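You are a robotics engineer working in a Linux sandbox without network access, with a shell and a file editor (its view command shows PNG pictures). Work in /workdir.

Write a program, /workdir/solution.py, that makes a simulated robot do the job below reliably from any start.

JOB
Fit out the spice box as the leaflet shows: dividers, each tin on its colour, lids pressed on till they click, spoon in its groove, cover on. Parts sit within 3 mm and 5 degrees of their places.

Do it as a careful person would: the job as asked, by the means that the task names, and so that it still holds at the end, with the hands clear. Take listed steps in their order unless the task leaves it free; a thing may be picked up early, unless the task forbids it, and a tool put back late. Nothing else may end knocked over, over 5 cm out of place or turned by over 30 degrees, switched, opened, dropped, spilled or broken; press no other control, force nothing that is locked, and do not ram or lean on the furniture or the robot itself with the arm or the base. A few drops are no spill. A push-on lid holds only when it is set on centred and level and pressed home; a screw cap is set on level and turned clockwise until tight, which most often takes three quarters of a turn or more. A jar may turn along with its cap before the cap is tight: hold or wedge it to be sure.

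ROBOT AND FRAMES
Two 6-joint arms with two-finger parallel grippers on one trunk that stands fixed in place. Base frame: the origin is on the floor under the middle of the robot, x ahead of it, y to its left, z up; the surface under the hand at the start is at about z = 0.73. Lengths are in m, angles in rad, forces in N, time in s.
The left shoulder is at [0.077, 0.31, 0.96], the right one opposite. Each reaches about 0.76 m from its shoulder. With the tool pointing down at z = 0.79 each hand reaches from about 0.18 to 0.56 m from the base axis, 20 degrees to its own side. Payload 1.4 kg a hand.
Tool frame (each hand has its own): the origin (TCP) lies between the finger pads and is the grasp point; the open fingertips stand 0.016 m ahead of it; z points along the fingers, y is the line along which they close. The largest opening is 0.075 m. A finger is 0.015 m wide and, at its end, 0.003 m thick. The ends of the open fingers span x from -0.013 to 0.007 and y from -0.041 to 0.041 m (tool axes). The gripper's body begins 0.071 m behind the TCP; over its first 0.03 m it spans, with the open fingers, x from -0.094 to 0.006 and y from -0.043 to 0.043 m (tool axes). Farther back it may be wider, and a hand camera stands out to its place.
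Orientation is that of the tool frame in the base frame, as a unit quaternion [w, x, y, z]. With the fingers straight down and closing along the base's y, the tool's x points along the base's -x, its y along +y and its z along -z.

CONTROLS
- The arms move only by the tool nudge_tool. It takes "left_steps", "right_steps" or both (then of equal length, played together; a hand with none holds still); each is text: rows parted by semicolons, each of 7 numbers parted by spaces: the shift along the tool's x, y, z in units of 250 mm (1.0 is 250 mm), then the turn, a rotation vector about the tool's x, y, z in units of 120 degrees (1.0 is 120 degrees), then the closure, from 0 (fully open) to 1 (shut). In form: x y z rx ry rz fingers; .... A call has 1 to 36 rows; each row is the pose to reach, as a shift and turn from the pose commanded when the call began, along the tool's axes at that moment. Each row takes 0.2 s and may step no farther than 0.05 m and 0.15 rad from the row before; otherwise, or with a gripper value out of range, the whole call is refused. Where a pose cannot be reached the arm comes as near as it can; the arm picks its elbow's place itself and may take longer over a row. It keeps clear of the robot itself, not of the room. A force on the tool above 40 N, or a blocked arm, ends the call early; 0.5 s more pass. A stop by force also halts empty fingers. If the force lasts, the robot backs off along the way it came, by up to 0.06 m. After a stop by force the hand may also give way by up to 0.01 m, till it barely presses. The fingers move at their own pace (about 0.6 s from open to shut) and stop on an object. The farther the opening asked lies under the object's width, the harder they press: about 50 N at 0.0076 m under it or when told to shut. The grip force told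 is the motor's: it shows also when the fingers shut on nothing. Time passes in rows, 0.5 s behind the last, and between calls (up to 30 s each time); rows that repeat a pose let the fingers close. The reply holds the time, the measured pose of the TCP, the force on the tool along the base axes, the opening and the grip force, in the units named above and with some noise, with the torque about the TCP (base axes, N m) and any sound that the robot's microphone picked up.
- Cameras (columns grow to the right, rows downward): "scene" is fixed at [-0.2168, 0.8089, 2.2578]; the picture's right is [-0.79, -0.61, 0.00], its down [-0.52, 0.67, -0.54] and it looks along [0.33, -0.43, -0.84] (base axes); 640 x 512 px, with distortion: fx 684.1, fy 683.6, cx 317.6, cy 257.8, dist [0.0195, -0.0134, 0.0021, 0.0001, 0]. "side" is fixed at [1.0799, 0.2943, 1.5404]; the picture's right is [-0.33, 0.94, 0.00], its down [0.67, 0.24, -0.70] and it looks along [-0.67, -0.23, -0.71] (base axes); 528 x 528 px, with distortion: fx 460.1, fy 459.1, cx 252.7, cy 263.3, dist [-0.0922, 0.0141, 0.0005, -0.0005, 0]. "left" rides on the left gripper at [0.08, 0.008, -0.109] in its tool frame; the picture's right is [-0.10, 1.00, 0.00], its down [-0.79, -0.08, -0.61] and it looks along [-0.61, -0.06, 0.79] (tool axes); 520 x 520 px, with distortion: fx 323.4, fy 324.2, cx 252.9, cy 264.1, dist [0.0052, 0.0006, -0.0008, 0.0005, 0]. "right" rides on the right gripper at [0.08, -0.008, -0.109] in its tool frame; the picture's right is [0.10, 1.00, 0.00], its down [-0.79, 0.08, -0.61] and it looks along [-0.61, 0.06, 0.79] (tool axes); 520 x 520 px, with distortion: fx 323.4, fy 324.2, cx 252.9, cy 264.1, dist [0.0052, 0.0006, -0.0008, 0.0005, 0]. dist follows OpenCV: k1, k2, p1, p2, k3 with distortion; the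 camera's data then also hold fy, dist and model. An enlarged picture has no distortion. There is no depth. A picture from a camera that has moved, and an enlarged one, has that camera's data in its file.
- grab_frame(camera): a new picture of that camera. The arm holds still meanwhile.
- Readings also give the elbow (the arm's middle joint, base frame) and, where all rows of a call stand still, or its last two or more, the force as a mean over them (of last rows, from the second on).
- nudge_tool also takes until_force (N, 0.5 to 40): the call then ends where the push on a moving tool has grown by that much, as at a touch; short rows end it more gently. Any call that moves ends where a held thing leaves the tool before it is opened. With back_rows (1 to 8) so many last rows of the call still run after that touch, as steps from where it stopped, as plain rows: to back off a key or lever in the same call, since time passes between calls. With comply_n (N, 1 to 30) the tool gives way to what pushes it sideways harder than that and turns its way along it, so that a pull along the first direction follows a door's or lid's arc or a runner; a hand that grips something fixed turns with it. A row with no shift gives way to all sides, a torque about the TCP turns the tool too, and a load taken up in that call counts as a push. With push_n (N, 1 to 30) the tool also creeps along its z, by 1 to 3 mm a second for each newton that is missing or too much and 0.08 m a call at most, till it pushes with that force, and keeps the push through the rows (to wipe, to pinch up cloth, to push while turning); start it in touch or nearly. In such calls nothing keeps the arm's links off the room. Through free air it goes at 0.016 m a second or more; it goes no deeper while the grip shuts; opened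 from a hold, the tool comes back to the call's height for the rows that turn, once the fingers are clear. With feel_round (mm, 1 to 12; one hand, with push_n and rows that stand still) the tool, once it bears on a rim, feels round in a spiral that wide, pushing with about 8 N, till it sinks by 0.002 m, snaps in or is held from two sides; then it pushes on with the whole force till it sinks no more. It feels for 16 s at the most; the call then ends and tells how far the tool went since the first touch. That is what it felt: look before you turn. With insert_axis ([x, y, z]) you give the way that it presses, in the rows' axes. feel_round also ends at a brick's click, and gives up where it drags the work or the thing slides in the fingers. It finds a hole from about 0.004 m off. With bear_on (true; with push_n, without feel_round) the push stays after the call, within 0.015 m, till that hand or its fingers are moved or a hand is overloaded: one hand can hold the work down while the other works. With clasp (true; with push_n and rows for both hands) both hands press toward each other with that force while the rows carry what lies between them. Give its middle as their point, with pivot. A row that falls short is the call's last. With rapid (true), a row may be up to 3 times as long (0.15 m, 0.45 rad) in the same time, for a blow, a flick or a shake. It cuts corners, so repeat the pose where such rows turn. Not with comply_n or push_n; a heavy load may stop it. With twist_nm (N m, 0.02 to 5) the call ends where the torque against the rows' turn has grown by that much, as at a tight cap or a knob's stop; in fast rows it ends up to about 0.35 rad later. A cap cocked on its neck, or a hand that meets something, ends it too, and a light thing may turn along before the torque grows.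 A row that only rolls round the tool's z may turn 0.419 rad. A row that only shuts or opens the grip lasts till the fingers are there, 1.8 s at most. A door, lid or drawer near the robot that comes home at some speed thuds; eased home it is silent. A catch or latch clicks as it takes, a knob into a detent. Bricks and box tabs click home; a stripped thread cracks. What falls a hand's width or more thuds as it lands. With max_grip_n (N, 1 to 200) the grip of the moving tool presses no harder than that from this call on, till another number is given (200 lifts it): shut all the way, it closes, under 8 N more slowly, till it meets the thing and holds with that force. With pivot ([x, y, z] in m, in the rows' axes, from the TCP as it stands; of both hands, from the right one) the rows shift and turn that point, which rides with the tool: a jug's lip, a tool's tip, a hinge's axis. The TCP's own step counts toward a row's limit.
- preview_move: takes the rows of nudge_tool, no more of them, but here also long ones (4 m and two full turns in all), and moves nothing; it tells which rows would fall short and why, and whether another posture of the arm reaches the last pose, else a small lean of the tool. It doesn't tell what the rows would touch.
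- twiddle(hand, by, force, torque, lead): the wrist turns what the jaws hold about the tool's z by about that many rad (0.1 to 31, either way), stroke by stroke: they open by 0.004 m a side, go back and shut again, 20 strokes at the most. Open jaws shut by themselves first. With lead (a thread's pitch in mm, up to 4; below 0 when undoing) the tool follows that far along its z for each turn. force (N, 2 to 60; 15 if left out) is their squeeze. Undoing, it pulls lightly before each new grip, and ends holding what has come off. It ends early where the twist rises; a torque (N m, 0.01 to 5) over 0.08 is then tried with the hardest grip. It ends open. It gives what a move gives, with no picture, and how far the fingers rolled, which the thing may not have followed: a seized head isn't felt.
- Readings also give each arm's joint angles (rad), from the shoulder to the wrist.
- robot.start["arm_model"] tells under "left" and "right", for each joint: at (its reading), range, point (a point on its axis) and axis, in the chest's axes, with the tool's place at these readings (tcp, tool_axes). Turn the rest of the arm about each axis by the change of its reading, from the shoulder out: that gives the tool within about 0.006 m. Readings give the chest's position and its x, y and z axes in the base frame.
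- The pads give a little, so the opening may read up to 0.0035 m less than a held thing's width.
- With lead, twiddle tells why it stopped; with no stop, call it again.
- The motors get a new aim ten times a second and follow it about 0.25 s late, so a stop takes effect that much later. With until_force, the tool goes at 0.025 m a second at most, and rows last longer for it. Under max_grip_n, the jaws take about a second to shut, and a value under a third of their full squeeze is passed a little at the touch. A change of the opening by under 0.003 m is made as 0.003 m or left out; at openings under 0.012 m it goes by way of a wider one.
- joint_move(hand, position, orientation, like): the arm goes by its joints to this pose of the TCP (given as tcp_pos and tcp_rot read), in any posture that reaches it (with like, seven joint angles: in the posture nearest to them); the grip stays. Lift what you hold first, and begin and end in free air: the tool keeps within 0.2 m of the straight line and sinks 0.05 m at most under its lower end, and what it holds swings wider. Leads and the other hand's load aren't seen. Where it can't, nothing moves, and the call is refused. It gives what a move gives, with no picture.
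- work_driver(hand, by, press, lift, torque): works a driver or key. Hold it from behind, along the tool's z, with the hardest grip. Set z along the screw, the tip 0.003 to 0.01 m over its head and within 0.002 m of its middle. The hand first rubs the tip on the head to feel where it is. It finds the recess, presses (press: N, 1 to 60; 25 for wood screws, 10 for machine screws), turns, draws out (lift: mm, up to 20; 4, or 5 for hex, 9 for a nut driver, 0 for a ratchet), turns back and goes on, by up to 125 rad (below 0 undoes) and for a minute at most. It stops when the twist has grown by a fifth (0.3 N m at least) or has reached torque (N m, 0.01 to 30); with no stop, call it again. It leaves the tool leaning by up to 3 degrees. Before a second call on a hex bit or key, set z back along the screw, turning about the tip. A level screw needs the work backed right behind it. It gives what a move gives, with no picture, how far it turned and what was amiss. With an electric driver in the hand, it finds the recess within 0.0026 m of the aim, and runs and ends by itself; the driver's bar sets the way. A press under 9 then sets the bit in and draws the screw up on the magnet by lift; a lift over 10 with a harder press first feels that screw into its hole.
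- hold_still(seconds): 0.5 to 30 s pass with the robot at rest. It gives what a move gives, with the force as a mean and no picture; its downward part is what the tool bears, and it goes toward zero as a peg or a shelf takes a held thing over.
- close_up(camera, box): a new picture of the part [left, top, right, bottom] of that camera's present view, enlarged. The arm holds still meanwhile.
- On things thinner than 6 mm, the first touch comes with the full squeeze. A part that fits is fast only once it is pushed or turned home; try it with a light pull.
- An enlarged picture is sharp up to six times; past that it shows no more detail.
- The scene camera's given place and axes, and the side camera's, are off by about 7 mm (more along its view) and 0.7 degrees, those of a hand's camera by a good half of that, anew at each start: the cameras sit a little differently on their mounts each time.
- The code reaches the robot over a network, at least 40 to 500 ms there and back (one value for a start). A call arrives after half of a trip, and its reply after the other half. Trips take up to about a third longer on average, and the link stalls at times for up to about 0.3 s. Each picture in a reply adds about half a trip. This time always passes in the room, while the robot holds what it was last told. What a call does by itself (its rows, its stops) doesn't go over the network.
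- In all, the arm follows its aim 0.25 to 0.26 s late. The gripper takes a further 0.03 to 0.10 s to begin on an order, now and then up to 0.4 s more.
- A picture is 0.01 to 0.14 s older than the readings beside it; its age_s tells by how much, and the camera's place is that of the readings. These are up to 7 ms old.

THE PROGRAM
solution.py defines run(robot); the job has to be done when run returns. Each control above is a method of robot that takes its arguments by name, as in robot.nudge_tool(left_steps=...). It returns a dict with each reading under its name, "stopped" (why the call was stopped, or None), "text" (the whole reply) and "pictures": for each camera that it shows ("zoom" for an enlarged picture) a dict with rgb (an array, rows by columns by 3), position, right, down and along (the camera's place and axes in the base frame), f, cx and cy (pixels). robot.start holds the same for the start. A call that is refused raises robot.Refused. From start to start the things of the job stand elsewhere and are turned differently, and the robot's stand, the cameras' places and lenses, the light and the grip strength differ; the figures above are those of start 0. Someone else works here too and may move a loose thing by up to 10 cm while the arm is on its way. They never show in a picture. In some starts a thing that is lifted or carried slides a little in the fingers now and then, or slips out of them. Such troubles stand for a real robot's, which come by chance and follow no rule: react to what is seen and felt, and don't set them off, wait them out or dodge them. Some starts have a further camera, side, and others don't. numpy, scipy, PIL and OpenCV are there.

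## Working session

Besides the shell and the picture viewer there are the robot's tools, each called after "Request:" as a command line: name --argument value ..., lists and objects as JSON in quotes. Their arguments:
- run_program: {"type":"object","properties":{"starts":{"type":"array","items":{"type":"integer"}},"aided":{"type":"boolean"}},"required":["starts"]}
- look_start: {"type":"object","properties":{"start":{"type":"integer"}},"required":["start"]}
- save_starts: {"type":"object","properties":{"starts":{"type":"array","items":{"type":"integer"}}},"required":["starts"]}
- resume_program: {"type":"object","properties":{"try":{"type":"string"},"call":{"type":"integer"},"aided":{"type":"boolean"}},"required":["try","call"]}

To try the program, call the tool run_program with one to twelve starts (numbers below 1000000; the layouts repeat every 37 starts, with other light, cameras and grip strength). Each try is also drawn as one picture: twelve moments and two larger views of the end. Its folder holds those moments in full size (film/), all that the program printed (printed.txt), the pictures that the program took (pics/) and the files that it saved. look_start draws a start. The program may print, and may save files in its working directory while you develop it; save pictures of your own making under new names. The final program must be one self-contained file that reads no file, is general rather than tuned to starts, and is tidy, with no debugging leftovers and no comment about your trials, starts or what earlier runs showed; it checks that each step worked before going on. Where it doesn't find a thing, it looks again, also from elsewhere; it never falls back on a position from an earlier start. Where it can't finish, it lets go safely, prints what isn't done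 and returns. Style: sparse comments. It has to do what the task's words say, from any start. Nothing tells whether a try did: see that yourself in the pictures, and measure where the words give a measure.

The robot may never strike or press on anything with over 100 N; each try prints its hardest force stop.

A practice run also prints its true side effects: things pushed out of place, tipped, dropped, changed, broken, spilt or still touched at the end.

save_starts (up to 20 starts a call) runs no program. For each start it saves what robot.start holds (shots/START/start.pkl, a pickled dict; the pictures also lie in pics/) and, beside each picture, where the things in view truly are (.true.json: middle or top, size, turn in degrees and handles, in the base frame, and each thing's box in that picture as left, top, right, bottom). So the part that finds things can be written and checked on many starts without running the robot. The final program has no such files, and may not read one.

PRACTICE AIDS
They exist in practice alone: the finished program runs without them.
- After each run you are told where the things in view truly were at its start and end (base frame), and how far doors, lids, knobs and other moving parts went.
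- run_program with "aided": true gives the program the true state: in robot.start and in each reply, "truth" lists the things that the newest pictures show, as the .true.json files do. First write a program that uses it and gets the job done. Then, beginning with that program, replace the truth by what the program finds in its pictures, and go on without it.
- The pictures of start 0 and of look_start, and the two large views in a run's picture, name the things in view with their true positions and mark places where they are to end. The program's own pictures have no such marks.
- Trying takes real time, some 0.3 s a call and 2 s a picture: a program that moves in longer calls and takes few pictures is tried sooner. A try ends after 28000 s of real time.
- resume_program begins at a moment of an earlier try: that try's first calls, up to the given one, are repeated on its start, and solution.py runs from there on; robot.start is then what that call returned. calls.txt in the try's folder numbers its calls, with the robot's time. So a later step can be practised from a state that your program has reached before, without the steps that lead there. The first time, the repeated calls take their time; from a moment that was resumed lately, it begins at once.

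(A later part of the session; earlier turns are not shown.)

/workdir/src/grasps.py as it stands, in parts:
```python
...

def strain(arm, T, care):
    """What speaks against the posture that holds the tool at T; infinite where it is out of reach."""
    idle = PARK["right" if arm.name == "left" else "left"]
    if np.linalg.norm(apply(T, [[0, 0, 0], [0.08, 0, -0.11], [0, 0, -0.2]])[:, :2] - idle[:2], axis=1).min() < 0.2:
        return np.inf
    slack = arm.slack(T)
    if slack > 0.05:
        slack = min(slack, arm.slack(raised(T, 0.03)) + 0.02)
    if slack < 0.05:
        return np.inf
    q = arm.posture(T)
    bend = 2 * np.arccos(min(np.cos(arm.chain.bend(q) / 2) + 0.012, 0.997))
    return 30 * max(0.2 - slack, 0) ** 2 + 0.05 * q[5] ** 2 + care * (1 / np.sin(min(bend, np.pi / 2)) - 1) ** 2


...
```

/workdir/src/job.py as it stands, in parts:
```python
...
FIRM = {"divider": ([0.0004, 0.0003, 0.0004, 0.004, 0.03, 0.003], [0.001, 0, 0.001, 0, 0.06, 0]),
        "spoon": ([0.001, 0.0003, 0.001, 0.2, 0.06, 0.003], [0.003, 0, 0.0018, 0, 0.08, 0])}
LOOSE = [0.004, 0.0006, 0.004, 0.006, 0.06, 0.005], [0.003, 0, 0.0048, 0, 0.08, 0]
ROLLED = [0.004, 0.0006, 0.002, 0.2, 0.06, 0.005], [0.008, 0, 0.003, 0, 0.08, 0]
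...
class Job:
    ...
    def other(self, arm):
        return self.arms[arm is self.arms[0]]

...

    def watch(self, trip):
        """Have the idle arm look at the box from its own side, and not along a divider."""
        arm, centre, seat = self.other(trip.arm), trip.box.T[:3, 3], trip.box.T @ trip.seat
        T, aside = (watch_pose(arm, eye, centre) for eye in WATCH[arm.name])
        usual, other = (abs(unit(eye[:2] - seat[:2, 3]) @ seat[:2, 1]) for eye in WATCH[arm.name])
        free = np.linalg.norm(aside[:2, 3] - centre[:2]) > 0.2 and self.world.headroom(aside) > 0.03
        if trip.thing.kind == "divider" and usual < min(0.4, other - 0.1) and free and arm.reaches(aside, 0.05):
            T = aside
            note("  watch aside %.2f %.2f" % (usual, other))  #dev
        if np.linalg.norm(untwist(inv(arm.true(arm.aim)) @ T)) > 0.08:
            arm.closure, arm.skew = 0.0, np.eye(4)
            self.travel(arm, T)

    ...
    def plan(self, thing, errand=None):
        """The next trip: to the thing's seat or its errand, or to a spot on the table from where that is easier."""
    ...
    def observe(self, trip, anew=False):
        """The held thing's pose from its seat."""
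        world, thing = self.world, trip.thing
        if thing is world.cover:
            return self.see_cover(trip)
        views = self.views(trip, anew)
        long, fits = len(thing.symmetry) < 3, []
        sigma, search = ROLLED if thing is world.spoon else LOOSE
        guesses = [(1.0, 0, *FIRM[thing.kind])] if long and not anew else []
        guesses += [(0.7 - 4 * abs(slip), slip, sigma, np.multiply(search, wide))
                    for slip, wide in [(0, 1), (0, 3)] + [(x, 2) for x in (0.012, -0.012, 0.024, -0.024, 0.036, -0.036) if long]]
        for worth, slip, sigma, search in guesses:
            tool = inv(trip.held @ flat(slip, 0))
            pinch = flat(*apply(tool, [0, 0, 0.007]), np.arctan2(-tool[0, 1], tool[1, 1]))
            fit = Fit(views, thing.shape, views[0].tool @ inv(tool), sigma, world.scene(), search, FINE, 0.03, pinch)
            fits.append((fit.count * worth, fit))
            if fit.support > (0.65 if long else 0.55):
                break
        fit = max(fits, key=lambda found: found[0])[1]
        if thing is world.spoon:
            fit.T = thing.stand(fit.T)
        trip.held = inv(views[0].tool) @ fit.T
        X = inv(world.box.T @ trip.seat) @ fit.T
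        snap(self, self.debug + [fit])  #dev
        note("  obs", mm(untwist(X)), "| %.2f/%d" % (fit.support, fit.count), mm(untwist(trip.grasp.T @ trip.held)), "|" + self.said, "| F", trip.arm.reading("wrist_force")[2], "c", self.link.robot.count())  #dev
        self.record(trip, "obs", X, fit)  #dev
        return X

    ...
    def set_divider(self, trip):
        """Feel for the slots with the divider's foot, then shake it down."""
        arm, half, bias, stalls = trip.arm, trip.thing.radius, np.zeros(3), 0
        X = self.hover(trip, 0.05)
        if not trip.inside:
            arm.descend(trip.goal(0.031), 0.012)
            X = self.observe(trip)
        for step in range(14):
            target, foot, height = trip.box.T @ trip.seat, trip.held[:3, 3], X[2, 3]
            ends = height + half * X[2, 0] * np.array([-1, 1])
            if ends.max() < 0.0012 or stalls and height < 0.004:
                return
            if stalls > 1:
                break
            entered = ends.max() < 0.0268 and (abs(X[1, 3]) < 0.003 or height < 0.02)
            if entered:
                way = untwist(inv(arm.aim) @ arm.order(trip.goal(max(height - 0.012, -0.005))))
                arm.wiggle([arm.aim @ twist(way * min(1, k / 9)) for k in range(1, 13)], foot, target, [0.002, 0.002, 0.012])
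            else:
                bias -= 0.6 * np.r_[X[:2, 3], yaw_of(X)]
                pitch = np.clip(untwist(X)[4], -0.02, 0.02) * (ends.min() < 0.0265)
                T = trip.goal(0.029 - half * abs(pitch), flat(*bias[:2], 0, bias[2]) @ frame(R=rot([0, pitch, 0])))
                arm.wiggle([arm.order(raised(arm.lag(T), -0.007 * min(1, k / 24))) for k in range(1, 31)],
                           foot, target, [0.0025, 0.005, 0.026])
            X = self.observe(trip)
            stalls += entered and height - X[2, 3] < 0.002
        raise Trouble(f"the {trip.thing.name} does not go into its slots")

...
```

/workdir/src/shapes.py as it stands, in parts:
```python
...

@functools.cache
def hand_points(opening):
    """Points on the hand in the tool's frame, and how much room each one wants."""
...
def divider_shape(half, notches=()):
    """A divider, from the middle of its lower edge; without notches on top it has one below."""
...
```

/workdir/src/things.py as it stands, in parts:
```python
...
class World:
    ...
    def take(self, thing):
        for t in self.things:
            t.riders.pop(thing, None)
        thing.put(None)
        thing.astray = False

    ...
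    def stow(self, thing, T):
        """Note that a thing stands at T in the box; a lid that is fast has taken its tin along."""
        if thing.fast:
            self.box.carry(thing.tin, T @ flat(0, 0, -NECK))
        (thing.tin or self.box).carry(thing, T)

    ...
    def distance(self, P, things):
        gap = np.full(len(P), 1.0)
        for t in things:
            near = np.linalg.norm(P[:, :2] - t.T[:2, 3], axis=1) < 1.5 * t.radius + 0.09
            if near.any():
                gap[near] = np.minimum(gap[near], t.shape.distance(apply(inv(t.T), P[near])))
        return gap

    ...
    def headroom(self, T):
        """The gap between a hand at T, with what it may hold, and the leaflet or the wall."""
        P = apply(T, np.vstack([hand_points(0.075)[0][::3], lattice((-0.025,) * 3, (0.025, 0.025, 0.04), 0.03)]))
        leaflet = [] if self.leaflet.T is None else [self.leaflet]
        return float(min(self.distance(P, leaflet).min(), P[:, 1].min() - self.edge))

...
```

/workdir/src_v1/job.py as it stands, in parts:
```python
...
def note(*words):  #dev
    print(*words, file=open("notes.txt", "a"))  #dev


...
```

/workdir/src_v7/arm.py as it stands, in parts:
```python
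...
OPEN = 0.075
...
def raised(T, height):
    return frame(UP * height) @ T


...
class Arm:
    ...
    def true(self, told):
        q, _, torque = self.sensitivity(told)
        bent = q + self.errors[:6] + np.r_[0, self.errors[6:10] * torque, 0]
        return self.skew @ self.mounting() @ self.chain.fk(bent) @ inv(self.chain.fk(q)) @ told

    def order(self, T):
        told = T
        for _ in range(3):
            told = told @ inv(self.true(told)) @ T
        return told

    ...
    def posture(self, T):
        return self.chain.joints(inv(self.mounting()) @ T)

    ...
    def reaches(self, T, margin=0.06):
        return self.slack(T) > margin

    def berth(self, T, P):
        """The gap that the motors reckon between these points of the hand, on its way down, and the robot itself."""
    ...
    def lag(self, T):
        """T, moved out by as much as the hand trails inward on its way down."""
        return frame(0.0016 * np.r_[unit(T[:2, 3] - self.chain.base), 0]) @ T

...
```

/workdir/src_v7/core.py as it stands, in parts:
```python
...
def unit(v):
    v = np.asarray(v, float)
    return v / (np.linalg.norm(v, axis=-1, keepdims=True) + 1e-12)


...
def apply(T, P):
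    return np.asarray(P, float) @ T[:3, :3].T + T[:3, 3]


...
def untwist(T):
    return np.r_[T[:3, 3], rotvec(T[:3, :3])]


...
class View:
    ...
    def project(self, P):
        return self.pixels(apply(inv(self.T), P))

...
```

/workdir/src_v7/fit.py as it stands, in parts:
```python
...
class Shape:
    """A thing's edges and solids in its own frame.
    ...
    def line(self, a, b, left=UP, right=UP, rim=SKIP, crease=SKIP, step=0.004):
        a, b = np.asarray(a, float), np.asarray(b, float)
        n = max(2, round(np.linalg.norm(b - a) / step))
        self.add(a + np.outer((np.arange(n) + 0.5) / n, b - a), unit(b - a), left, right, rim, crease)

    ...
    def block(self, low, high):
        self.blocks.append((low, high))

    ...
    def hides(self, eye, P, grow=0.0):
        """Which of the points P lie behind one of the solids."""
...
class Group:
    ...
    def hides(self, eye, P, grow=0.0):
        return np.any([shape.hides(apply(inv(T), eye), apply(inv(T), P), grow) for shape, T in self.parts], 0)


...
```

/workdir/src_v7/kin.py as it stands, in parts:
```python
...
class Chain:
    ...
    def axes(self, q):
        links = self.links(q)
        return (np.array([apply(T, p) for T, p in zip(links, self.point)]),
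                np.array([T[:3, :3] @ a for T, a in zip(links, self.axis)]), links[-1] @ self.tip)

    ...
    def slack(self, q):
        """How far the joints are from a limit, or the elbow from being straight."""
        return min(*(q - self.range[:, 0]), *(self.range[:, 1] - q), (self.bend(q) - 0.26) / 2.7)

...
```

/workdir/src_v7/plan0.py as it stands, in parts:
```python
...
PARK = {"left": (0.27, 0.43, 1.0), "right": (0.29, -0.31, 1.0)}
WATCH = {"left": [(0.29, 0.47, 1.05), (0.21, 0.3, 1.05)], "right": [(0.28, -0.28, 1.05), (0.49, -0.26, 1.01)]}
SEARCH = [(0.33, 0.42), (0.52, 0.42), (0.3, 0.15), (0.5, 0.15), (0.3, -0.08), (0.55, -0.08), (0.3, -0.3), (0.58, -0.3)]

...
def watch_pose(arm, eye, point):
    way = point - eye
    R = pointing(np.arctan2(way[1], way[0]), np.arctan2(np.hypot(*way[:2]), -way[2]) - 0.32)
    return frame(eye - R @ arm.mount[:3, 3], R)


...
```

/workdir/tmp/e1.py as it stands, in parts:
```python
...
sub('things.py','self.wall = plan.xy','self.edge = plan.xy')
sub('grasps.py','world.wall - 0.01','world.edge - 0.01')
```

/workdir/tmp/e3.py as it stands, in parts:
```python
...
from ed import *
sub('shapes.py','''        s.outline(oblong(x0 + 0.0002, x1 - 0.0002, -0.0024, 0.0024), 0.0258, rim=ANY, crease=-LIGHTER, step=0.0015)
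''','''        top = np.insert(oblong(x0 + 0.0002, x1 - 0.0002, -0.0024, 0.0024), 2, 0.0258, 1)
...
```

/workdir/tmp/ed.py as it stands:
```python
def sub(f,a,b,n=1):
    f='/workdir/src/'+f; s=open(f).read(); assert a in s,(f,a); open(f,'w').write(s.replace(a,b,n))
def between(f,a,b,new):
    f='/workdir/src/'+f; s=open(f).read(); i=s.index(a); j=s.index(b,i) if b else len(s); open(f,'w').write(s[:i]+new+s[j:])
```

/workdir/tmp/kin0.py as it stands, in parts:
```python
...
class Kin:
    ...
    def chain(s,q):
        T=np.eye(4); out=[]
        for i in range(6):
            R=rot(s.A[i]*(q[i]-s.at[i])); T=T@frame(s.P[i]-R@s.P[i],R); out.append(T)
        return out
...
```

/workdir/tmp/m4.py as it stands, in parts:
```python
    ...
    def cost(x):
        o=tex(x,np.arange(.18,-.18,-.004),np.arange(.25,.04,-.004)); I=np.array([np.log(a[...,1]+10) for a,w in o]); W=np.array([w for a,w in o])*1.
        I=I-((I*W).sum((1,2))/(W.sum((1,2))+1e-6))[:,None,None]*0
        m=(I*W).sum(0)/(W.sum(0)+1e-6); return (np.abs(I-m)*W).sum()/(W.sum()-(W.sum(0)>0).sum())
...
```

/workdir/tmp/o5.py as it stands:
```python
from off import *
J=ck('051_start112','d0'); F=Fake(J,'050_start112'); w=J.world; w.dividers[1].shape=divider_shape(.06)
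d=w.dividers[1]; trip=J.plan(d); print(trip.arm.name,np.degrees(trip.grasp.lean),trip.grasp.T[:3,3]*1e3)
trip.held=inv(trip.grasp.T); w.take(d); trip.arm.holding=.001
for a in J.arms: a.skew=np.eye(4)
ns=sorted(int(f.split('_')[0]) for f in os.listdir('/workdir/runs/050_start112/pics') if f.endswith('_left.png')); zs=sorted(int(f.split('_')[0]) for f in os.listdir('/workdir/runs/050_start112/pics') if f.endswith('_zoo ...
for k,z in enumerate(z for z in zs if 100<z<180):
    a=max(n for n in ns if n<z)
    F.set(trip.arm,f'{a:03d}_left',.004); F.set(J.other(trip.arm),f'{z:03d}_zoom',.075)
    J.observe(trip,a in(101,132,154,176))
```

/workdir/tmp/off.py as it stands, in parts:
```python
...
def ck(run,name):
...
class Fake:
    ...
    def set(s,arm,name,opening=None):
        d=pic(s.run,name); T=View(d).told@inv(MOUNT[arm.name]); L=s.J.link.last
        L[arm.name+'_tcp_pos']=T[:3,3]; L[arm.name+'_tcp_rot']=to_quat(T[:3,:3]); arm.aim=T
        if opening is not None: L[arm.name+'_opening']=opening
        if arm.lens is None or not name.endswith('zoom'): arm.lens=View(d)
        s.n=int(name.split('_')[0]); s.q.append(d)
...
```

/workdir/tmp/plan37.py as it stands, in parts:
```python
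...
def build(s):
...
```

```bash
cd /workdir && time ./py tmp/w37.py 2>&1 | cut -c1-200; cat tmp/plan37.py
```

```text
 0  533, 130, -97 13 25 17 18 16 18 18 25  | 18 19 17 17 19 17 17 19  | 18 18 18 17 18 18 16 19 
 1  449,  56,-177 20 21 19 19c19 19c19c21  |  4  4c16 16c11 15c17c 3c | 11 25 13 15 12 13 15 25 
 2  395, 140, -90 10 10 16 12 10 15 18c10  | 17 17 17 16 17 17 16c18  | 17 18 17 17 17 17 16 17 
 3  495,  90, -90 15 21 19 19 16 19 20 25  | 18 18 16 16 18 17 15 19  | 17 19 17 17 18 17 16 19 
 4  502, 149, -81 17 10 19 20 18 18 20 10  | 18 18 16 15 17 16 15 18  | 17 18 16 15 17 17 15 18 
 5  491, 158, -96 11  9 17 18 14 17 18  8  | 17 19 17 17 18 18 16 19  | 18 18 17 16 18 17 16 18 
 6  491,  94,-102  6  6 18 18 12 17 19  5  | 18 18 18 18 18 18 16 18  | 18 18 17 17 18 18 17 18 
 7  440,  81, -91 11 10 18 18 14 17 19c10  | 18 18 16 16c18 17 15c18  | 17 17 16 16 17 17 16 17 
 8  589, 106, -88 18 17 18 18 18 18 19 17  | 18 19 16 16 18 17 14 19  | 17 18 17 16 17 17 15 19 
 9  503, 139, -93 14 23 18 19 17 18 19 25  | 18 18 17 16 18 17 16 18  | 18 19 17 17 17 17 16 19 
10  474, 161, -90 11 18 18 18 15 17 19 14  | 17 18 16 16 17 17 15 18  | 17 17 16 16 17 16 16 17 
11  566,  67, -88 12  9 15 16 14 16 17  9  | 17 19 16 11 17 16 11 19  | 18 19 16 17 17 17 15 19 
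12  425, 166,-173 20 20 19 19 20 20 18 20  |  4  2 13 13  9 12 16c 1  | 11  9 14 15 13 15 17  6 
13  485, 113, 160 21 20 20 20 21 20 19 20  |  4  4  4  4  2  3 12c11  |  8  9 11 13  7 12 14  9 
14  528, 149, -96 14 24 18 19 17 17 19 25  | 18 19 17 17 18 17 17 19  | 18 18 18 18 18 18 17 18 
15  492, 154, -86 16  9 18 18 17 18 19  7  | 17 19 17 16 17 17 15 19  | 17 18 17 16 17 17 15 18 
16  376, 152, -96  9 11 11 11  8 10 16c14  | 17 18 17 17 17 17 17c18  | 17 17 17 17 18 17 17 18 
17  521, 115, 174 21 21 19 19 20 20 20 21  | 10  7 14 15 10 14 16  5  | 11 13 13 13 11 13 15 11 
18  560, 122,  -7 20 20 20 20 20 20 20 21  | xx
19  389, 104, -82 11 10 18 18c15 17 19c 9  | 17 17 15 15c17 16 14c18  | 17 17 16 16 17 17 16c17 
20  524, 155, -91 17  6 18 18 17 18 19  6  | 18 19 17 16 18 17 16 19  | 18 18 17 17 18 18 16 19 
21  397, 119,-147 18 20 16  8c18 18  6c20  | 15  4 17 17c16 17 18c 3  | 16  4 18 18 17 17 18 10 
22  445, 140, -90 11  9 17 18 14 17 19  9  | 17 17 16 16 17 16 16 18  | 17 17 16 16 17 17 16 17 
23  480,  81,  88 11 12 18 19 16 18 20 10  | 17 19 17 17 17 17 16 19  | 18 18 16 16 18 17 15c18 
24  478,  75, -84 16 11 19 20 17 19 20 10  | 17 19 16 15 18 16 11c19  | 16 18 16 15 17 16 15 18 
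25  373, 135, -90 10 11 11 11 10 12 17c10  | 17 18 17 16 17 17 16c18  | 16 17 16 16 17 16 16 17 
26  433, 153, -76 17  9 19 19 17 18 19  8  | 16 17 15 14 16 16 14 17  | 16 17 16 15 16 16 14 17 
27  495, 140, -90 11 19 18 18 17 18 19 25  | 17 19 17 17 17 17 16 19  | 18 18 17 16 17 17 17 18 
28  376, 149, -87 11 10 16 11 10 15 18c10  | 17 17 17 16 17 17 16c18  | 16 17 16 16 16 17 16 18 
29  466, 149, -94 11  9 17 17 12 17 18  9  | 18 18 17 16 18 17 16 18  | 17 17 17 16 17 17 16 17 
30  495, 140, -90 11 19 18 18 17 18 19 25  | 17 19 17 17 17 17 16 19  | 18 18 17 16 17 17 17 18 
31  420, 184,-177 20 20 19 20 20 20 19 20  |  4  3 11 12  3 11 14  2  |  3  6 14 15 11 14 16 12 
32  507, 189,   4 19 21 19 19 19 19 19 21  | 14  6 14 16 14 16 16  6  | 10  8 14 16 12 14 16  8 
33  391, 168,  89 10 10 14 11 10 13 17 10  | 17 17 17 17 17 17 16 17  | 17 17 17 17 17 17 16c18 
34  495,  90, -90 15 21 19 19 16 19 20 25  | 18 18 16 16 18 17 15 19  | 17 19 17 17 18 17 16 19 
35  486,  85, -80 17 10 19 20 18 20 20 10  | 17 19 16 12 17 16 11c19  | 17 18 15 15 17 16 14 18 
36  517, 184,  -4 20 20 19 19 19 19 19 21  | 11 11 14 16 13 14 16  7  |  4  1 13 14  8 12 15  0 
from tmp.ck import *
import json
def truth(s):
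    T={}
    for f in glob.glob(f'/workdir/shots/{s}/pics/*.true.json'):
        d=json.load(open(f))
        for t in (d if isinstance(d,list) else d['things']): T[(t['name'],tuple(t['centre']))]=t
    return list(T.values())
NAMES=dict(cinnamon='red',ginger='yellow',cardamom='green',fennel='blue',pepper='black',cloves='purple')
def build(s):
    class S: start=pickle.load(open(f'/workdir/shots/{s}/start.pkl','rb')); Refused=Exception
    J=Job(S()); W=J.world; k=0; ds=[]
    for t in truth(s):
        n,c,y=t['name'],t['centre'],np.radians(t['yaw'])
        if n=='spice box': W.box.put(flat(*c[:2],TABLE+FLOOR,y)@flat(0,.01825))
        elif n=='long divider': L=flat(*c[:2],TABLE,y)
        elif n=='short divider': ds.append(c)
        elif n=='tin lid' and k<6: W.lids[k].put(flat(*c[:2],TABLE)); k+=1
        elif n.endswith(' tin'): [x for x in W.tins if x.colour==NAMES[n.split()[0]]][0].put(flat(*c[:2],TABLE))
        elif 'spoon' in n: W.spoon.put(flat(*c[:2],c[2]-.003,y))
        elif 'cover' in n: W.cover.put(flat(*c[:2],TABLE,y))
    for p in pickle.load(open('/workdir/tmp/lids37.pkl','rb')).get(s,[]):
        if k<6: W.lids[k].put(flat(*p,TABLE)); k+=1
    if apply(inv(L),ds[0])[1]>0: L=L@flat(0,0,0,np.pi)
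    W.rack.put(L@flat(0,-.034)); W.edge=-.46
    xy=lattice((.2,-.45),(.8,.55),.004); J.clutter=xy[(W.distance(np.c_[xy,np.full(len(xy),TABLE+.004)],W.others(*W.tins,*W.lids))<.006)]
    return J
def go(s):
    t0=time.time()
    J=build(s); W=J.world; out=[]
    for k in range(30):
        if k==9: J.pair_lids()
        todo=[t for t in W.todo() if t.T is not None]
        if not todo: break
        t=todo[0]; t.tries+=1; t.done=True
        for leg in range(6):
            try: tr=J.plan(t)
            except Trouble: [x.put(x.last) for x in (t,W.spoon) if x.T is None]; out.append(t.name[:3]+':XXX %.2f,%.2f'%tuple(t.T[:2,3])); t.done=t.tries>1 or t.kind!='lid'; W.parts[9:15]=sorted(W.parts[9:15],key=lambda l:l is t); break
            a=tr.arm; b=[a.chain.bend(a.posture(T@tr.grasp.T)) for T in(tr.source,tr.target)]
            be=a.berth(tr.source@tr.grasp.T,hand_points(tr.grasp.wide)[0]); roll=np.arcsin(tr.source[2,1])
            if tr.thing is t and tr.cost>3.5 or be<.008 or tr.thing is t and b[1]<.65: out.append('%s:%s%s c%.1f l%.0f b%.2f/%.2f'%(t.name[:3],a.name[0].upper(),'f' if tr.final else 'r',tr.cost,np.degrees(tr.grasp.lean),*b)+(' be%.0f'%(be*1e3))*bool(be<.02)+(' ro%.2f'%roll)*bool(abs(roll)>.01))
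            if tr.thing is not t:
                out.append('spoon:%s%s c%.1f l%.0f x%.0f'%(a.name[0].upper(),'rake' if tr.errand else 'r',tr.cost,np.degrees(tr.grasp.lean),apply(tr.grasp.T,[0,0,.0105])[0]*1e3))
                if tr.errand:
                    c,T,legs=best_stroke(W,a,t,tr.grasp.T); r=a.span(t.T); t.put(frame(legs[-1]-.012*unit(legs[-1]))@t.T); out.append('r %.3f->%.3f bend %.2f'%(r,a.span(t.T),a.chain.bend(a.posture(T))))
                else: tr.thing.put(tr.target)
                continue
            W.take(t)
            if tr.final: W.stow(t,W.box.T@tr.seat); break
            t.put(tr.target)
    print(s,'%.0fs'%(time.time()-t0),' | '.join(out),flush=True)
if __name__=='__main__':
    for s in sys.argv[1:]: go(int(s))
real	2m36.469s
user	2m36.271s
sys	0m0.237s
```

```bash
cd /workdir && cat > tmp/e4.py <<'E'
import sys; sys.path.insert(0,'/workdir/tmp')
from ed import *
sub('plan0.py','''WATCH = {"left": [(0.29, 0.47, 1.05), (0.21, 0.3, 1.05)], "right": [(0.28, -0.28, 1.05), (0.49, -0.26, 1.01)]}
''','''# Places for the camera that watches the box, each with its cost.
WATCH = {"left": {(0.29, 0.47, 1.05): 0, (0.21, 0.3, 1.05): 0.04},
         "right": {(0.28, -0.28, 1.05): 0, (0.49, -0.26, 1.01): 0.04, (0.22, -0.2, 1.0): 0.2, (0.22, -0.14, 1.0): 0.22,
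                   (0.49, -0.26, 0.95): 0.24}}
''')
sub('shapes.py','''@functools.cache
def hand_points''','''def hand_shape():
    """The shut hand with its camera, as it stands in the way of a view."""
    s = Shape()
    s.block((-0.025, -0.01, -0.012), (0.006, 0.01, 0.016))
    s.block((-0.05, -0.02, -0.04), (0.006, 0.02, -0.012))
    s.block((-0.07, -0.028, -0.071), (0.006, 0.028, -0.04))
    s.block((-0.094, -0.048, -0.2), (0.006, 0.048, -0.071))
    s.block((0.03, -0.03, -0.15), (0.1, 0.03, -0.1))
    return s


@functools.cache
def hand_points''')
sub('grasps.py','''def strain(arm, T, care):''','''def blindness(world, arm, trip, eye):
    """What speaks against watching a divider from this eye: one should see its side, past the hand that holds it."""
    T, seat = watch_pose(arm, eye, trip.box.T[:3, 3]), raised(trip.box.T @ trip.seat, 0.02)
    tool, P, half = seat @ trip.grasp.T, hand_points(OPEN)[0][::5], trip.thing.radius
    if cKDTree(apply(T, P)).query(apply(tool, P))[0].min() < 0.09 or world.headroom(T) < 0.03 or not arm.reaches(T, 0.05):
        return np.inf
    top = apply(inv(trip.grasp.T), np.linspace([-half, 0, 0.026], [half, 0, 0.026], 25))
    hidden = hand_shape().hides(apply(inv(tool), eye), top, 0.005).mean()
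    side = abs(unit(eye[:2] - seat[:2, 3]) @ seat[:2, 1])
    trip.why = getattr(trip, "why", "") + " %.0f/%.1f" % (25 * (1 - hidden), side)  #dev
    return 2 * max(hidden - 0.65, 0) + 0.5 * max(0.4 - side, 0)


def strain(arm, T, care):''')
between('job.py','    def watch(self, trip):','        if np.linalg.norm(untwist(inv(arm.true(arm.aim)) @ T)) > 0.08:','''    def watch(self, trip):
        """Have the idle arm look at the box from its own side."""
        arm = self.other(trip.arm)
        eyes, picky = WATCH[arm.name], trip.thing.kind == "divider"
        eye = min(eyes, key=lambda eye: eyes[eye] + (blindness(self.world, arm, trip, eye) if picky else 0))
        if picky: note("  watch", list(eyes).index(eye), trip.why); trip.why = ""  #dev
        T = watch_pose(arm, eye, trip.box.T[:3, 3])
''')
sub('job.py','arm.order(raised(arm.lag(T), -0.007 * min(1, k / 24)))','arm.order(raised(T, -0.007 * min(1, k / 24)))')
sub('job.py','entered = ends.max() < 0.0268 and','entered = ends.max() < 0.0255 and')
sub('job.py','''        guesses = [(1.0, 0, *FIRM[thing.kind])] if long and not anew else []
        guesses += [(0.7 - 4 * abs(slip), slip, sigma, np.multiply(search, wide))
                    for slip, wide in [(0, 1), (0, 3)] + [(x, 2) for x in (0.012, -0.012, 0.024, -0.024, 0.036, -0.036) if long]]
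''','''        guesses = [(0.7 - 4 * abs(slip), slip, sigma, np.multiply(search, wide))
                   for slip, wide in [(0, 1), (0, 3)] + [(x, 2) for x in (0.012, -0.012, 0.024, -0.024, 0.036, -0.036) if long]]
        if long and not anew:
            guesses = [(1.0, 0, *FIRM[thing.kind])] + (guesses if thing is world.spoon else [(0.9, 0, *SWIVELLED)])
''')
sub('job.py','LOOSE = [','SWIVELLED = [0.0004, 0.0003, 0.0004, 0.004, 0.1, 0.003], [0, 0, 0, 0, 0.25, 0]\nLOOSE = [')
E
python3 tmp/e4.py; ./py tmp/o5.py 2>&1 | cut -c1-100; cat > tmp/w37b.py <<'E'
from tmp.plan37 import *
for s in map(int,sys.argv[1:]):
    J=build(s); W=J.world; out=[]
    for d in W.dividers:
        try: tr=J.plan(d)
        except Trouble: out.append('xx'); break
        arm=J.other(tr.arm); E=WATCH[arm.name]; c=[E[e]+blindness(W,arm,tr,e) for e in E]
        out.append('%d:'%np.argmin(c)+''.join('c' if x==np.inf else '.' for x in c)+tr.why); W.take(d); W.stow(d,W.box.T@tr.seat)
    print('%2d'%s,' | '.join(out),flush=True)
E
./py tmp/w37b.py 1 2 4 5 6 7 11 12 13 15 17 20 21 31 32 36
```

```text
left 0.0 [12.   0.  19.7]
  obs 1.5 -0.5 52.3 0.1 -0.8 0.3 | 0.74/136 -0.4 -0.1 2.1 0.1 -0.4 -0.0 | 0.90/654 1.2 -0.1 0.4 -0.1
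  obs 2.2 0.0 32.9 0.2 0.9 -0.3 | 0.69/105 -0.9 -0.1 2.2 0.1 0.7 -0.1 | 0.76/585 -0.0 0.1 -0.0 -0.0 
  obs 1.4 5.7 28.3 1.5 0.9 0.1 | 0.72/100 -0.4 0.2 1.8 0.1 -1.6 -0.2 | 0.81/508 -0.3 -0.0 -0.2 -0.0 
  obs 2.1 2.8 26.8 1.7 -1.1 -0.4 | 0.59/84 0.1 0.1 1.5 0.1 -3.4 -0.2 | 0.80/490 -0.1 0.2 -0.2 -0.0 -
  obs 1.1 -0.4 22.9 1.3 -3.3 -0.5 | 0.69/101 0.4 0.2 1.2 0.0 -4.9 -0.3 | 0.78/470 -0.1 0.2 -0.1 -0.0
  obs -1.5 -0.1 19.5 0.3 -2.4 -0.5 | 0.63/66 -0.4 0.4 0.6 0.0 -7.6 -0.4 | 0.79/425 -0.1 -0.0 -0.1 -0
  obs -1.7 0.1 19.3 0.5 -1.5 -0.5 | 0.64/67 -0.5 0.4 0.5 0.0 -7.5 -0.5 | 0.77/411 -0.1 0.0 -0.1 -0.0
  obs -1.6 0.3 18.8 1.0 -1.5 -0.5 | 0.61/64 -0.6 0.4 0.4 0.0 -7.8 -0.5 | 0.77/412 -0.0 0.1 -0.2 -0.0
  obs -2.1 0.1 50.0 0.6 -1.5 -0.5 | 0.48/70 -0.8 0.6 0.3 0.0 -7.6 -0.6 | 0.75/633 -0.1 0.3 -0.1 -0.0
  obs 16.0 1.6 29.4 0.3 9.6 0.2 | 0.59/76 18.3 0.4 -4.4 -0.0 -2.2 -0.4 | 0.82/615 0.5 0.3 0.1 -0.2 0
  obs 14.0 -0.3 15.8 0.2 12.2 -0.5 | 0.49/64 18.1 0.3 -4.7 -0.0 -0.5 -0.4 | 0.73/348 0.1 -0.0 0.0 0.
  obs 14.0 0.8 10.7 0.6 13.7 -0.3 | 0.46/56 18.0 0.3 -4.8 -0.0 0.4 -0.3 | 0.72/313 -0.1 0.1 0.1 0.1 
  obs 12.2 0.8 10.5 0.7 19.4 -0.4 | 0.35/39 17.2 0.3 -5.3 -0.0 3.8 -0.3 | 0.69/289 -0.1 0.0 0.0 0.1 
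  obs 11.2 0.8 10.3 0.9 22.8 -0.4 | 0.28/29 17.0 0.4 -5.6 -0.0 5.7 -0.4 | 0.77/296 -0.1 -0.0 -0.1 0.
  obs 8.4 -1.1 49.3 -0.7 27.4 -0.4 | 0.40/52 16.2 0.6 -6.2 -0.1 10.0 -0.4 | 0.79/510 0.0 -0.0 -0.0 -
  obs 27.6 0.5 26.8 0.1 25.6 -0.0 | 0.53/67 35.2 0.4 -7.3 -0.1 6.7 -0.3 | 0.85/607 -0.7 -0.0 -0.2 -0
  obs 29.2 2.8 16.3 0.5 25.6 0.1 | 0.46/59 35.5 0.3 -7.4 -0.1 6.9 -0.4 | 0.74/334 0.3 -0.4 0.0 -0.0 
  obs 29.1 1.2 6.7 0.4 25.9 -0.3 | 0.43/52 35.4 0.1 -7.5 -0.1 6.9 -0.4 | 0.77/304 0.4 -0.2 -0.0 -0.0
  obs 29.1 1.3 5.8 1.1 25.7 -0.3 | 0.40/48 35.3 0.1 -7.4 -0.1 6.8 -0.5 | 0.79/302 -0.1 0.0 -0.1 -0.0
  obs 29.3 1.2 5.6 1.0 25.3 -0.4 | 0.43/52 35.2 0.1 -7.4 -0.1 6.7 -0.5 | 0.77/293 -0.0 -0.0 -0.1 -0.
  obs 19.3 -6.0 38.3 -0.7 25.1 -0.3 | 0.45/60 34.8 0.0 -6.9 -0.1 5.6 -0.6 | 0.78/434 0.1 0.0 0.1 0.0
  obs 35.4 10.9 27.1 3.2 19.1 0.5 | 0.55/67 27.2 0.2 -5.3 -0.1 1.8 -0.7 | 0.87/635 -0.5 -0.8 -1.1 -0
 1 0:...c. 14/0.9 16/1.0 12/0.7 16/1.0 | 0:.cccc 0/0.4 | 0:..... 13/0.6 13/0.0 13/0.7 13/0.8 13/0.0
 2 0:..... 8/0.3 8/0.2 8/0.5 8/0.5 8/0.2 | 0:..... 13/1.0 11/1.0 13/0.9 13/0.8 11/1.0 | 0:..... 13/1.0 12/1.0 13/0.9 13/0.9 12/1.0
 4 0:..... 10/0.6 9/0.2 14/0.7 14/0.8 10/0.2 | 0:..... 14/0.8 14/1.0 14/0.6 14/0.5 14/1.0 | 0:..... 12/0.8 12/1.0 12/0.7 12/0.6 12/1.0
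 5 0:..... 8/0.3 8/0.1 8/0.5 9/0.6 8/0.1 | 0:..... 14/0.9 13/1.0 14/0.8 14/0.8 13/1.0 | 0:..... 12/0.9 12/1.0 12/0.9 12/0.8 12/1.0
 6 0:..... 9/0.3 9/0.2 9/0.5 9/0.6 9/0.2 | 0:..... 14/0.9 12/1.0 14/0.8 14/0.8 13/1.0 | 0:..... 12/1.0 10/1.0 12/0.9 12/0.8 11/1.0
 7 0:..... 8/0.4 8/0.2 9/0.6 11/0.7 8/0.2 | 0:...c. 12/0.9 11/1.0 12/0.8 11/1.0 | 0:..... 13/0.9 12/1.0 13/0.8 13/0.8 12/1.0
11 0:..... 12/0.7 12/0.3 12/0.8 12/0.9 12/0.3 | 1:..... 8/0.7 12/1.0 5/0.5 5/0.4 15/1.0 | 0:..... 9/0.8 13/1.0 5/0.6 3/0.5 15/1.0
12 0:..... 15/0.9 15/1.0 14/0.8 13/0.8 15/1.0 | 0:..... 0/0.4 0/0.1 1/0.5 2/0.6 0/0.1 | 3:..... 0/0.5 0/0.0 6/0.6 7/0.7 0/0.0
13 0:..... 15/1.0 15/0.9 14/0.9 14/0.9 15/0.9 | 1:..... 0/0.1 0/0.4 0/0.3 0/0.4 0/0.4 | 1:..... 13/0.2 13/0.3 13/0.4 13/0.5 13/0.3
15 0:..... 8/0.5 8/0.1 12/0.7 13/0.7 8/0.1 | 0:..... 14/0.8 14/1.0 14/0.7 14/0.6 14/1.0 | 0:..... 12/0.9 12/1.0 12/0.8 12/0.7 12/1.0
17 0:..... 14/0.9 15/1.0 13/0.8 12/0.7 16/1.0 | 0:..... 13/0.4 13/0.1 13/0.6 13/0.6 13/0.1 | 0:..... 13/0.5 13/0.1 13/0.7 13/0.7 13/0.1
20 0:..... 9/0.5 9/0.1 12/0.6 12/0.7 9/0.1 | 0:..... 14/0.9 13/1.0 14/0.7 14/0.7 15/1.0 | 0:..... 14/0.9 13/1.0 14/0.8 14/0.7 16/1.0
21 0:...c. 9/0.7 15/0.9 9/0.5 15/0.9 | 2:...c. 6/0.7 0/0.3 10/0.9 0/0.3 | 0:..... 8/0.8 0/0.4 10/0.9 11/0.9 0/0.4
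31 0:..... 15/0.9 16/1.0 14/0.9 14/0.8 16/1.0 | 0:..... 0/0.3 0/0.2 0/0.5 0/0.5 0/0.2 | 3:..... 0/0.4 0/0.0 5/0.6 6/0.6 0/0.0
32 0:..... 14/0.9 15/1.0 13/0.8 12/0.7 15/1.0 | 0:..... 13/0.5 13/0.2 13/0.7 13/0.7 13/0.2 | 3:..... 0/0.5 0/0.0 6/0.6 7/0.7 0/0.0
36 0:..... 14/0.9 16/1.0 13/0.8 13/0.8 16/1.0 | 0:..... 13/0.4 13/0.1 13/0.6 13/0.7 13/0.1 | 0:..... 0/0.3 0/0.1 0/0.5 2/0.6 0/0.1
```

```bash
cd /workdir && cat > tmp/o6.py <<'E'
from off import *
np.set_printoptions(precision=3)
J=ck('051_start112','d0'); F=Fake(J,'050_start112'); w=J.world; w.dividers[1].shape=divider_shape(.06)
d=w.dividers[1]; trip=J.plan(d); trip.held=inv(trip.grasp.T); w.take(d); trip.arm.holding=.001
for a in J.arms: a.skew=np.eye(4)
F.set(trip.arm,'101_left',.004); F.set(J.other(trip.arm),'102_zoom',.075); J.observe(trip,True)
own,far=trip.views
print('tool',own.tool,'\neye',far.T[:3,3],'in tool',apply(inv(own.tool),far.T[:3,3]),'\nheld',trip.held)
im=np.ascontiguousarray((255*(far.img[:,:,::-1]/255)**.6).astype(np.uint8)); k=2; im=cv2.resize(im,None,fx=k,fy=k)
for lo,hi in hand_shape().blocks:
    P=np.array([[x,y,z] for x in(lo[0],hi[0]) for y in(lo[1],hi[1]) for z in(lo[2],hi[2])]); uv=(far.project(apply(own.tool,P))*k).astype(int)
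    for i in range(8):
        for b in(1,2,4):
            if not i&b: cv2.line(im,tuple(map(int,uv[i])),tuple(map(int,uv[i|b])),(0,255,0),1)
cv2.imwrite('/workdir/tmp/t.png',im)
E
./py tmp/o6.py
```

```text
  obs 1.5 -0.5 52.3 0.1 -0.8 0.3 | 0.74/136 -0.4 -0.1 2.1 0.1 -0.4 -0.0 | 0.90/654 1.2 -0.1 0.4 -0.1 0.1 -0.1 0.84/729 2.1 -2.6 0.2 -0.1 -0.1 0.5 | F -1.8 c 102
tool [[-0.061  0.998  0.     0.41 ]
 [ 0.998  0.061 -0.008  0.042]
 [-0.008  0.    -1.     0.81 ]
 [ 0.     0.     0.     1.   ]] 
eye [ 0.275 -0.282  1.05 ] in tool [-0.317 -0.155 -0.238] 
held [[-1.    -0.     0.006  0.012]
 [-0.     1.    -0.001 -0.   ]
 [-0.006 -0.001 -1.     0.018]
 [ 0.     0.     0.     1.   ]]
```

View /workdir/tmp/t.png

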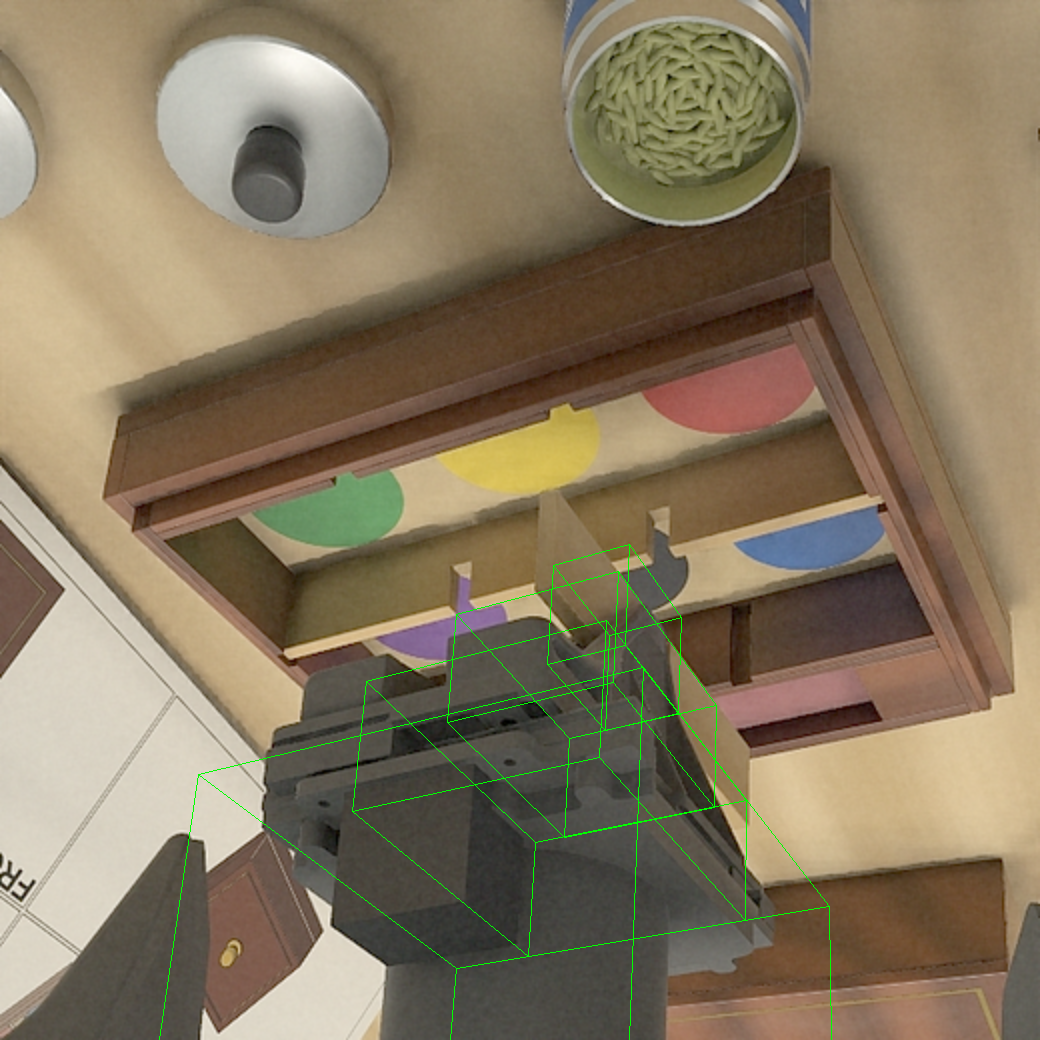

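```bash
cd /workdir && cat > tmp/e5.py <<'E'
import sys; sys.path.insert(0,'/workdir/tmp')
from ed import *
sub('shapes.py','''    s.block((-0.07, -0.028, -0.071), (0.006, 0.028, -0.04))
    s.block((-0.094, -0.048, -0.2), (0.006, 0.048, -0.071))
''','''    s.block((-0.09, -0.028, -0.071), (0.006, 0.028, -0.045))
    s.block((-0.094, -0.043, -0.2), (0.006, 0.043, -0.071))
''')
sub('plan0.py','''(0.22, -0.2, 1.0): 0.2, (0.22, -0.14, 1.0): 0.22,
                   (0.49, -0.26, 0.95): 0.24}}''','''(0.2, -0.22, 0.95): 0.2, (0.2, -0.13, 0.95): 0.22,
                   (0.54, -0.24, 0.95): 0.24}}''')
sub('grasps.py','''    tool, P, half = seat @ trip.grasp.T, hand_points(OPEN)[0][::5], trip.thing.radius
    if cKDTree(apply(T, P)).query(apply(tool, P))[0].min() < 0.09 or world.headroom(T) < 0.03 or not arm.reaches(T, 0.05):
''','''    tool, half = seat @ trip.grasp.T, trip.thing.radius
    apart = hand_shape().distance(apply(inv(tool) @ T, hand_points(OPEN)[0])).min()
    if apart < 0.075 or world.headroom(T) < 0.03 or not arm.reaches(T, 0.05):
''')
E
python3 tmp/e5.py;  ./py tmp/w37b.py 1 2 4 5 6 7 11 12 13 15 17 20 21 31 32 36; cat > tmp/w1.py <<'E'
from tmp.plan37 import *
np.set_printoptions(precision=3)
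J=build(1); arm=J.arms[1]
for c in ((.449,.056),(.425,.166),(.52,.18)):
  for e in WATCH['right']:
    T=watch_pose(arm,e,np.r_[c,.74]); q=arm.posture(T); P,A,_=arm.chain.axes(q); print(e,T[:3,3],'q',np.degrees(q).round(),'slack %.2f'%arm.slack(T),'wrist',P[4],'berth %.3f'%arm.berth(T,hand_points(.075)[0]))
E
./py tmp/w1.py
```

```text
 1 0:...c. 14/0.9 16/1.0 12/0.7 15/1.0 | 2:.c.cc 0/0.4 6/0.7 | 0:..... 13/0.6 13/0.0 13/0.7 13/0.9 13/0.1
 2 0:....c 8/0.3 8/0.2 9/0.5 11/0.6 | 0:....c 13/1.0 11/1.0 13/0.9 13/0.8 | 0:....c 13/1.0 12/1.0 13/0.9 13/0.8
 4 0:..... 12/0.6 9/0.2 14/0.7 15/0.8 10/0.1 | 0:..... 14/0.8 14/1.0 14/0.6 14/0.5 14/1.0 | 0:..... 12/0.8 12/1.0 12/0.7 12/0.6 12/1.0
 5 0:..... 8/0.3 8/0.1 10/0.5 12/0.6 8/0.2 | 0:..... 14/0.9 13/1.0 14/0.8 14/0.7 12/1.0 | 0:..... 12/0.9 12/1.0 12/0.9 12/0.8 11/1.0
 6 0:..... 9/0.3 9/0.2 10/0.5 12/0.6 9/0.3 | 0:..... 14/0.9 12/1.0 14/0.8 14/0.7 11/0.9 | 0:..... 12/1.0 10/1.0 12/0.9 12/0.8 11/0.9
 7 0:..... 8/0.4 8/0.2 11/0.6 13/0.7 8/0.3 | 0:...c. 12/0.9 11/1.0 12/0.8 10/0.9 | 0:..... 13/0.9 12/1.0 13/0.8 13/0.7 11/1.0
11 0:..... 12/0.7 12/0.3 12/0.8 13/0.9 12/0.1 | 1:....c 8/0.7 12/1.0 7/0.5 5/0.4 | 0:..... 9/0.8 13/1.0 9/0.6 3/0.5 15/1.0
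12 0:..... 15/0.9 15/1.0 13/0.8 12/0.7 16/1.0 | 3:..... 0/0.4 0/0.1 4/0.6 6/0.7 0/0.2 | 3:..... 0/0.5 0/0.0 6/0.6 8/0.7 0/0.1
13 0:..... 15/1.0 15/0.9 14/0.9 13/0.9 14/0.9 | 4:..... 0/0.1 0/0.4 0/0.3 0/0.4 4/0.5 | 1:..... 13/0.2 13/0.3 13/0.4 13/0.6 13/0.4
15 0:..... 8/0.5 8/0.1 12/0.7 13/0.8 8/0.1 | 0:..... 14/0.8 14/1.0 14/0.7 14/0.6 14/1.0 | 0:..... 12/0.9 12/1.0 12/0.8 12/0.7 12/1.0
17 0:..... 14/0.9 15/1.0 13/0.8 12/0.7 15/1.0 | 0:..... 13/0.4 13/0.1 13/0.6 13/0.7 13/0.2 | 0:..... 13/0.5 13/0.1 13/0.7 13/0.8 13/0.1
20 0:..... 9/0.5 9/0.1 12/0.6 13/0.7 9/0.1 | 0:..... 14/0.9 13/1.0 14/0.7 14/0.6 14/1.0 | 0:..... 14/0.9 13/1.0 14/0.8 14/0.7 15/1.0
21 0:...cc 12/0.7 15/0.9 9/0.5 | 0:...cc 8/0.7 0/0.3 10/0.9 | 0:....c 8/0.8 0/0.4 10/0.9 11/1.0
31 0:....c 15/0.9 16/1.0 14/0.9 13/0.8 | 3:....c 0/0.3 0/0.2 2/0.5 4/0.6 | 3:....c 0/0.4 0/0.0 5/0.6 7/0.7
32 0:..... 14/0.9 15/1.0 12/0.8 11/0.7 16/1.0 | 0:..... 13/0.5 13/0.2 13/0.7 13/0.8 13/0.1 | 3:..... 0/0.5 0/0.0 6/0.6 7/0.7 0/0.1
36 0:..... 14/0.9 16/1.0 13/0.8 12/0.8 16/1.0 | 0:..... 13/0.4 13/0.1 13/0.6 13/0.7 13/0.1 | 3:..... 0/0.3 0/0.1 4/0.5 6/0.6 0/0.2
(0.28, -0.28, 1.05) [ 0.33  -0.164  0.999] q [ 20.  -8. 110.  54.  68. -38.] slack 0.53 wrist [ 0.342 -0.196  1.179] berth 0.123
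(0.49, -0.26, 1.01) [ 0.466 -0.136  0.958] q [ 16.  35.  65.  76.  59. -80.] slack 0.22 wrist [ 0.511 -0.173  1.122] berth 0.050
(0.2, -0.22, 0.95) [ 0.283 -0.116  0.922] q [ 37. -22. 143.  18.  82.  -8.] slack 0.55 wrist [ 0.254 -0.156  1.101] berth 0.065
(0.2, -0.13, 0.95) [ 0.3   -0.046  0.912] q [ 49.  -3. 128.  18.  97.  10.] slack 0.65 wrist [ 0.267 -0.06   1.094] berth 0.068
(0.54, -0.24, 0.95) [ 0.494 -0.118  0.911] q [ 15.  49.  52.  81.  52. -93.] slack 0.13 wrist [ 0.552 -0.17   1.065] berth 0.050
(0.28, -0.28, 1.05) [ 0.313 -0.153  1.013] q [ 20. -12. 111.  56.  60. -45.] slack 0.54 wrist [ 0.327 -0.205  1.187] berth 0.125
(0.49, -0.26, 1.01) [ 0.462 -0.131  0.976] q [ 13.  35.  63.  79.  50. -84.] slack 0.16 wrist [ 0.513 -0.192  1.131] berth 0.050
(0.2, -0.22, 0.95) [ 0.261 -0.099  0.932] q [ 38. -26. 145.  18.  74. -15.] slack 0.52 wrist [ 0.238 -0.159  1.107] berth 0.058
(0.2, -0.13, 0.95) [ 0.274 -0.019  0.922] q [ 53.  -6. 131.  13.  89.   0.] slack 0.67 wrist [ 0.244 -0.058  1.102] berth 0.067
(0.54, -0.24, 0.95) [ 0.496 -0.113  0.929] q [ 13.  51.  48.  85.  45. -94.] slack 0.06 wrist [ 0.558 -0.187  1.071] berth 0.050
(0.28, -0.28, 1.05) [ 0.334 -0.159  1.019] q [ 17. -12. 112.  50.  62. -37.] slack 0.54 wrist [ 0.333 -0.215  1.193] berth 0.121
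(0.49, -0.26, 1.01) [ 0.491 -0.128  0.978] q [ 13.  35.  63.  69.  52. -68.] slack 0.23 wrist [ 0.525 -0.191  1.139] berth 0.050
(0.2, -0.22, 0.95) [ 0.278 -0.109  0.939] q [ 36. -28. 146.  14.  78. -10.] slack 0.49 wrist [ 0.239 -0.169  1.111] berth 0.061
(0.2, -0.13, 0.95) [ 0.291 -0.03   0.932] q [ 51.  -9. 134.  10.  95.   5.] slack 0.68 wrist [ 0.244 -0.071  1.107] berth 0.067
(0.54, -0.24, 0.95) [ 0.526 -0.106  0.929] q [ 13.  49.  52.  70.  46. -76.] slack 0.16 wrist [ 0.568 -0.183  1.08 ] berth 0.050
```

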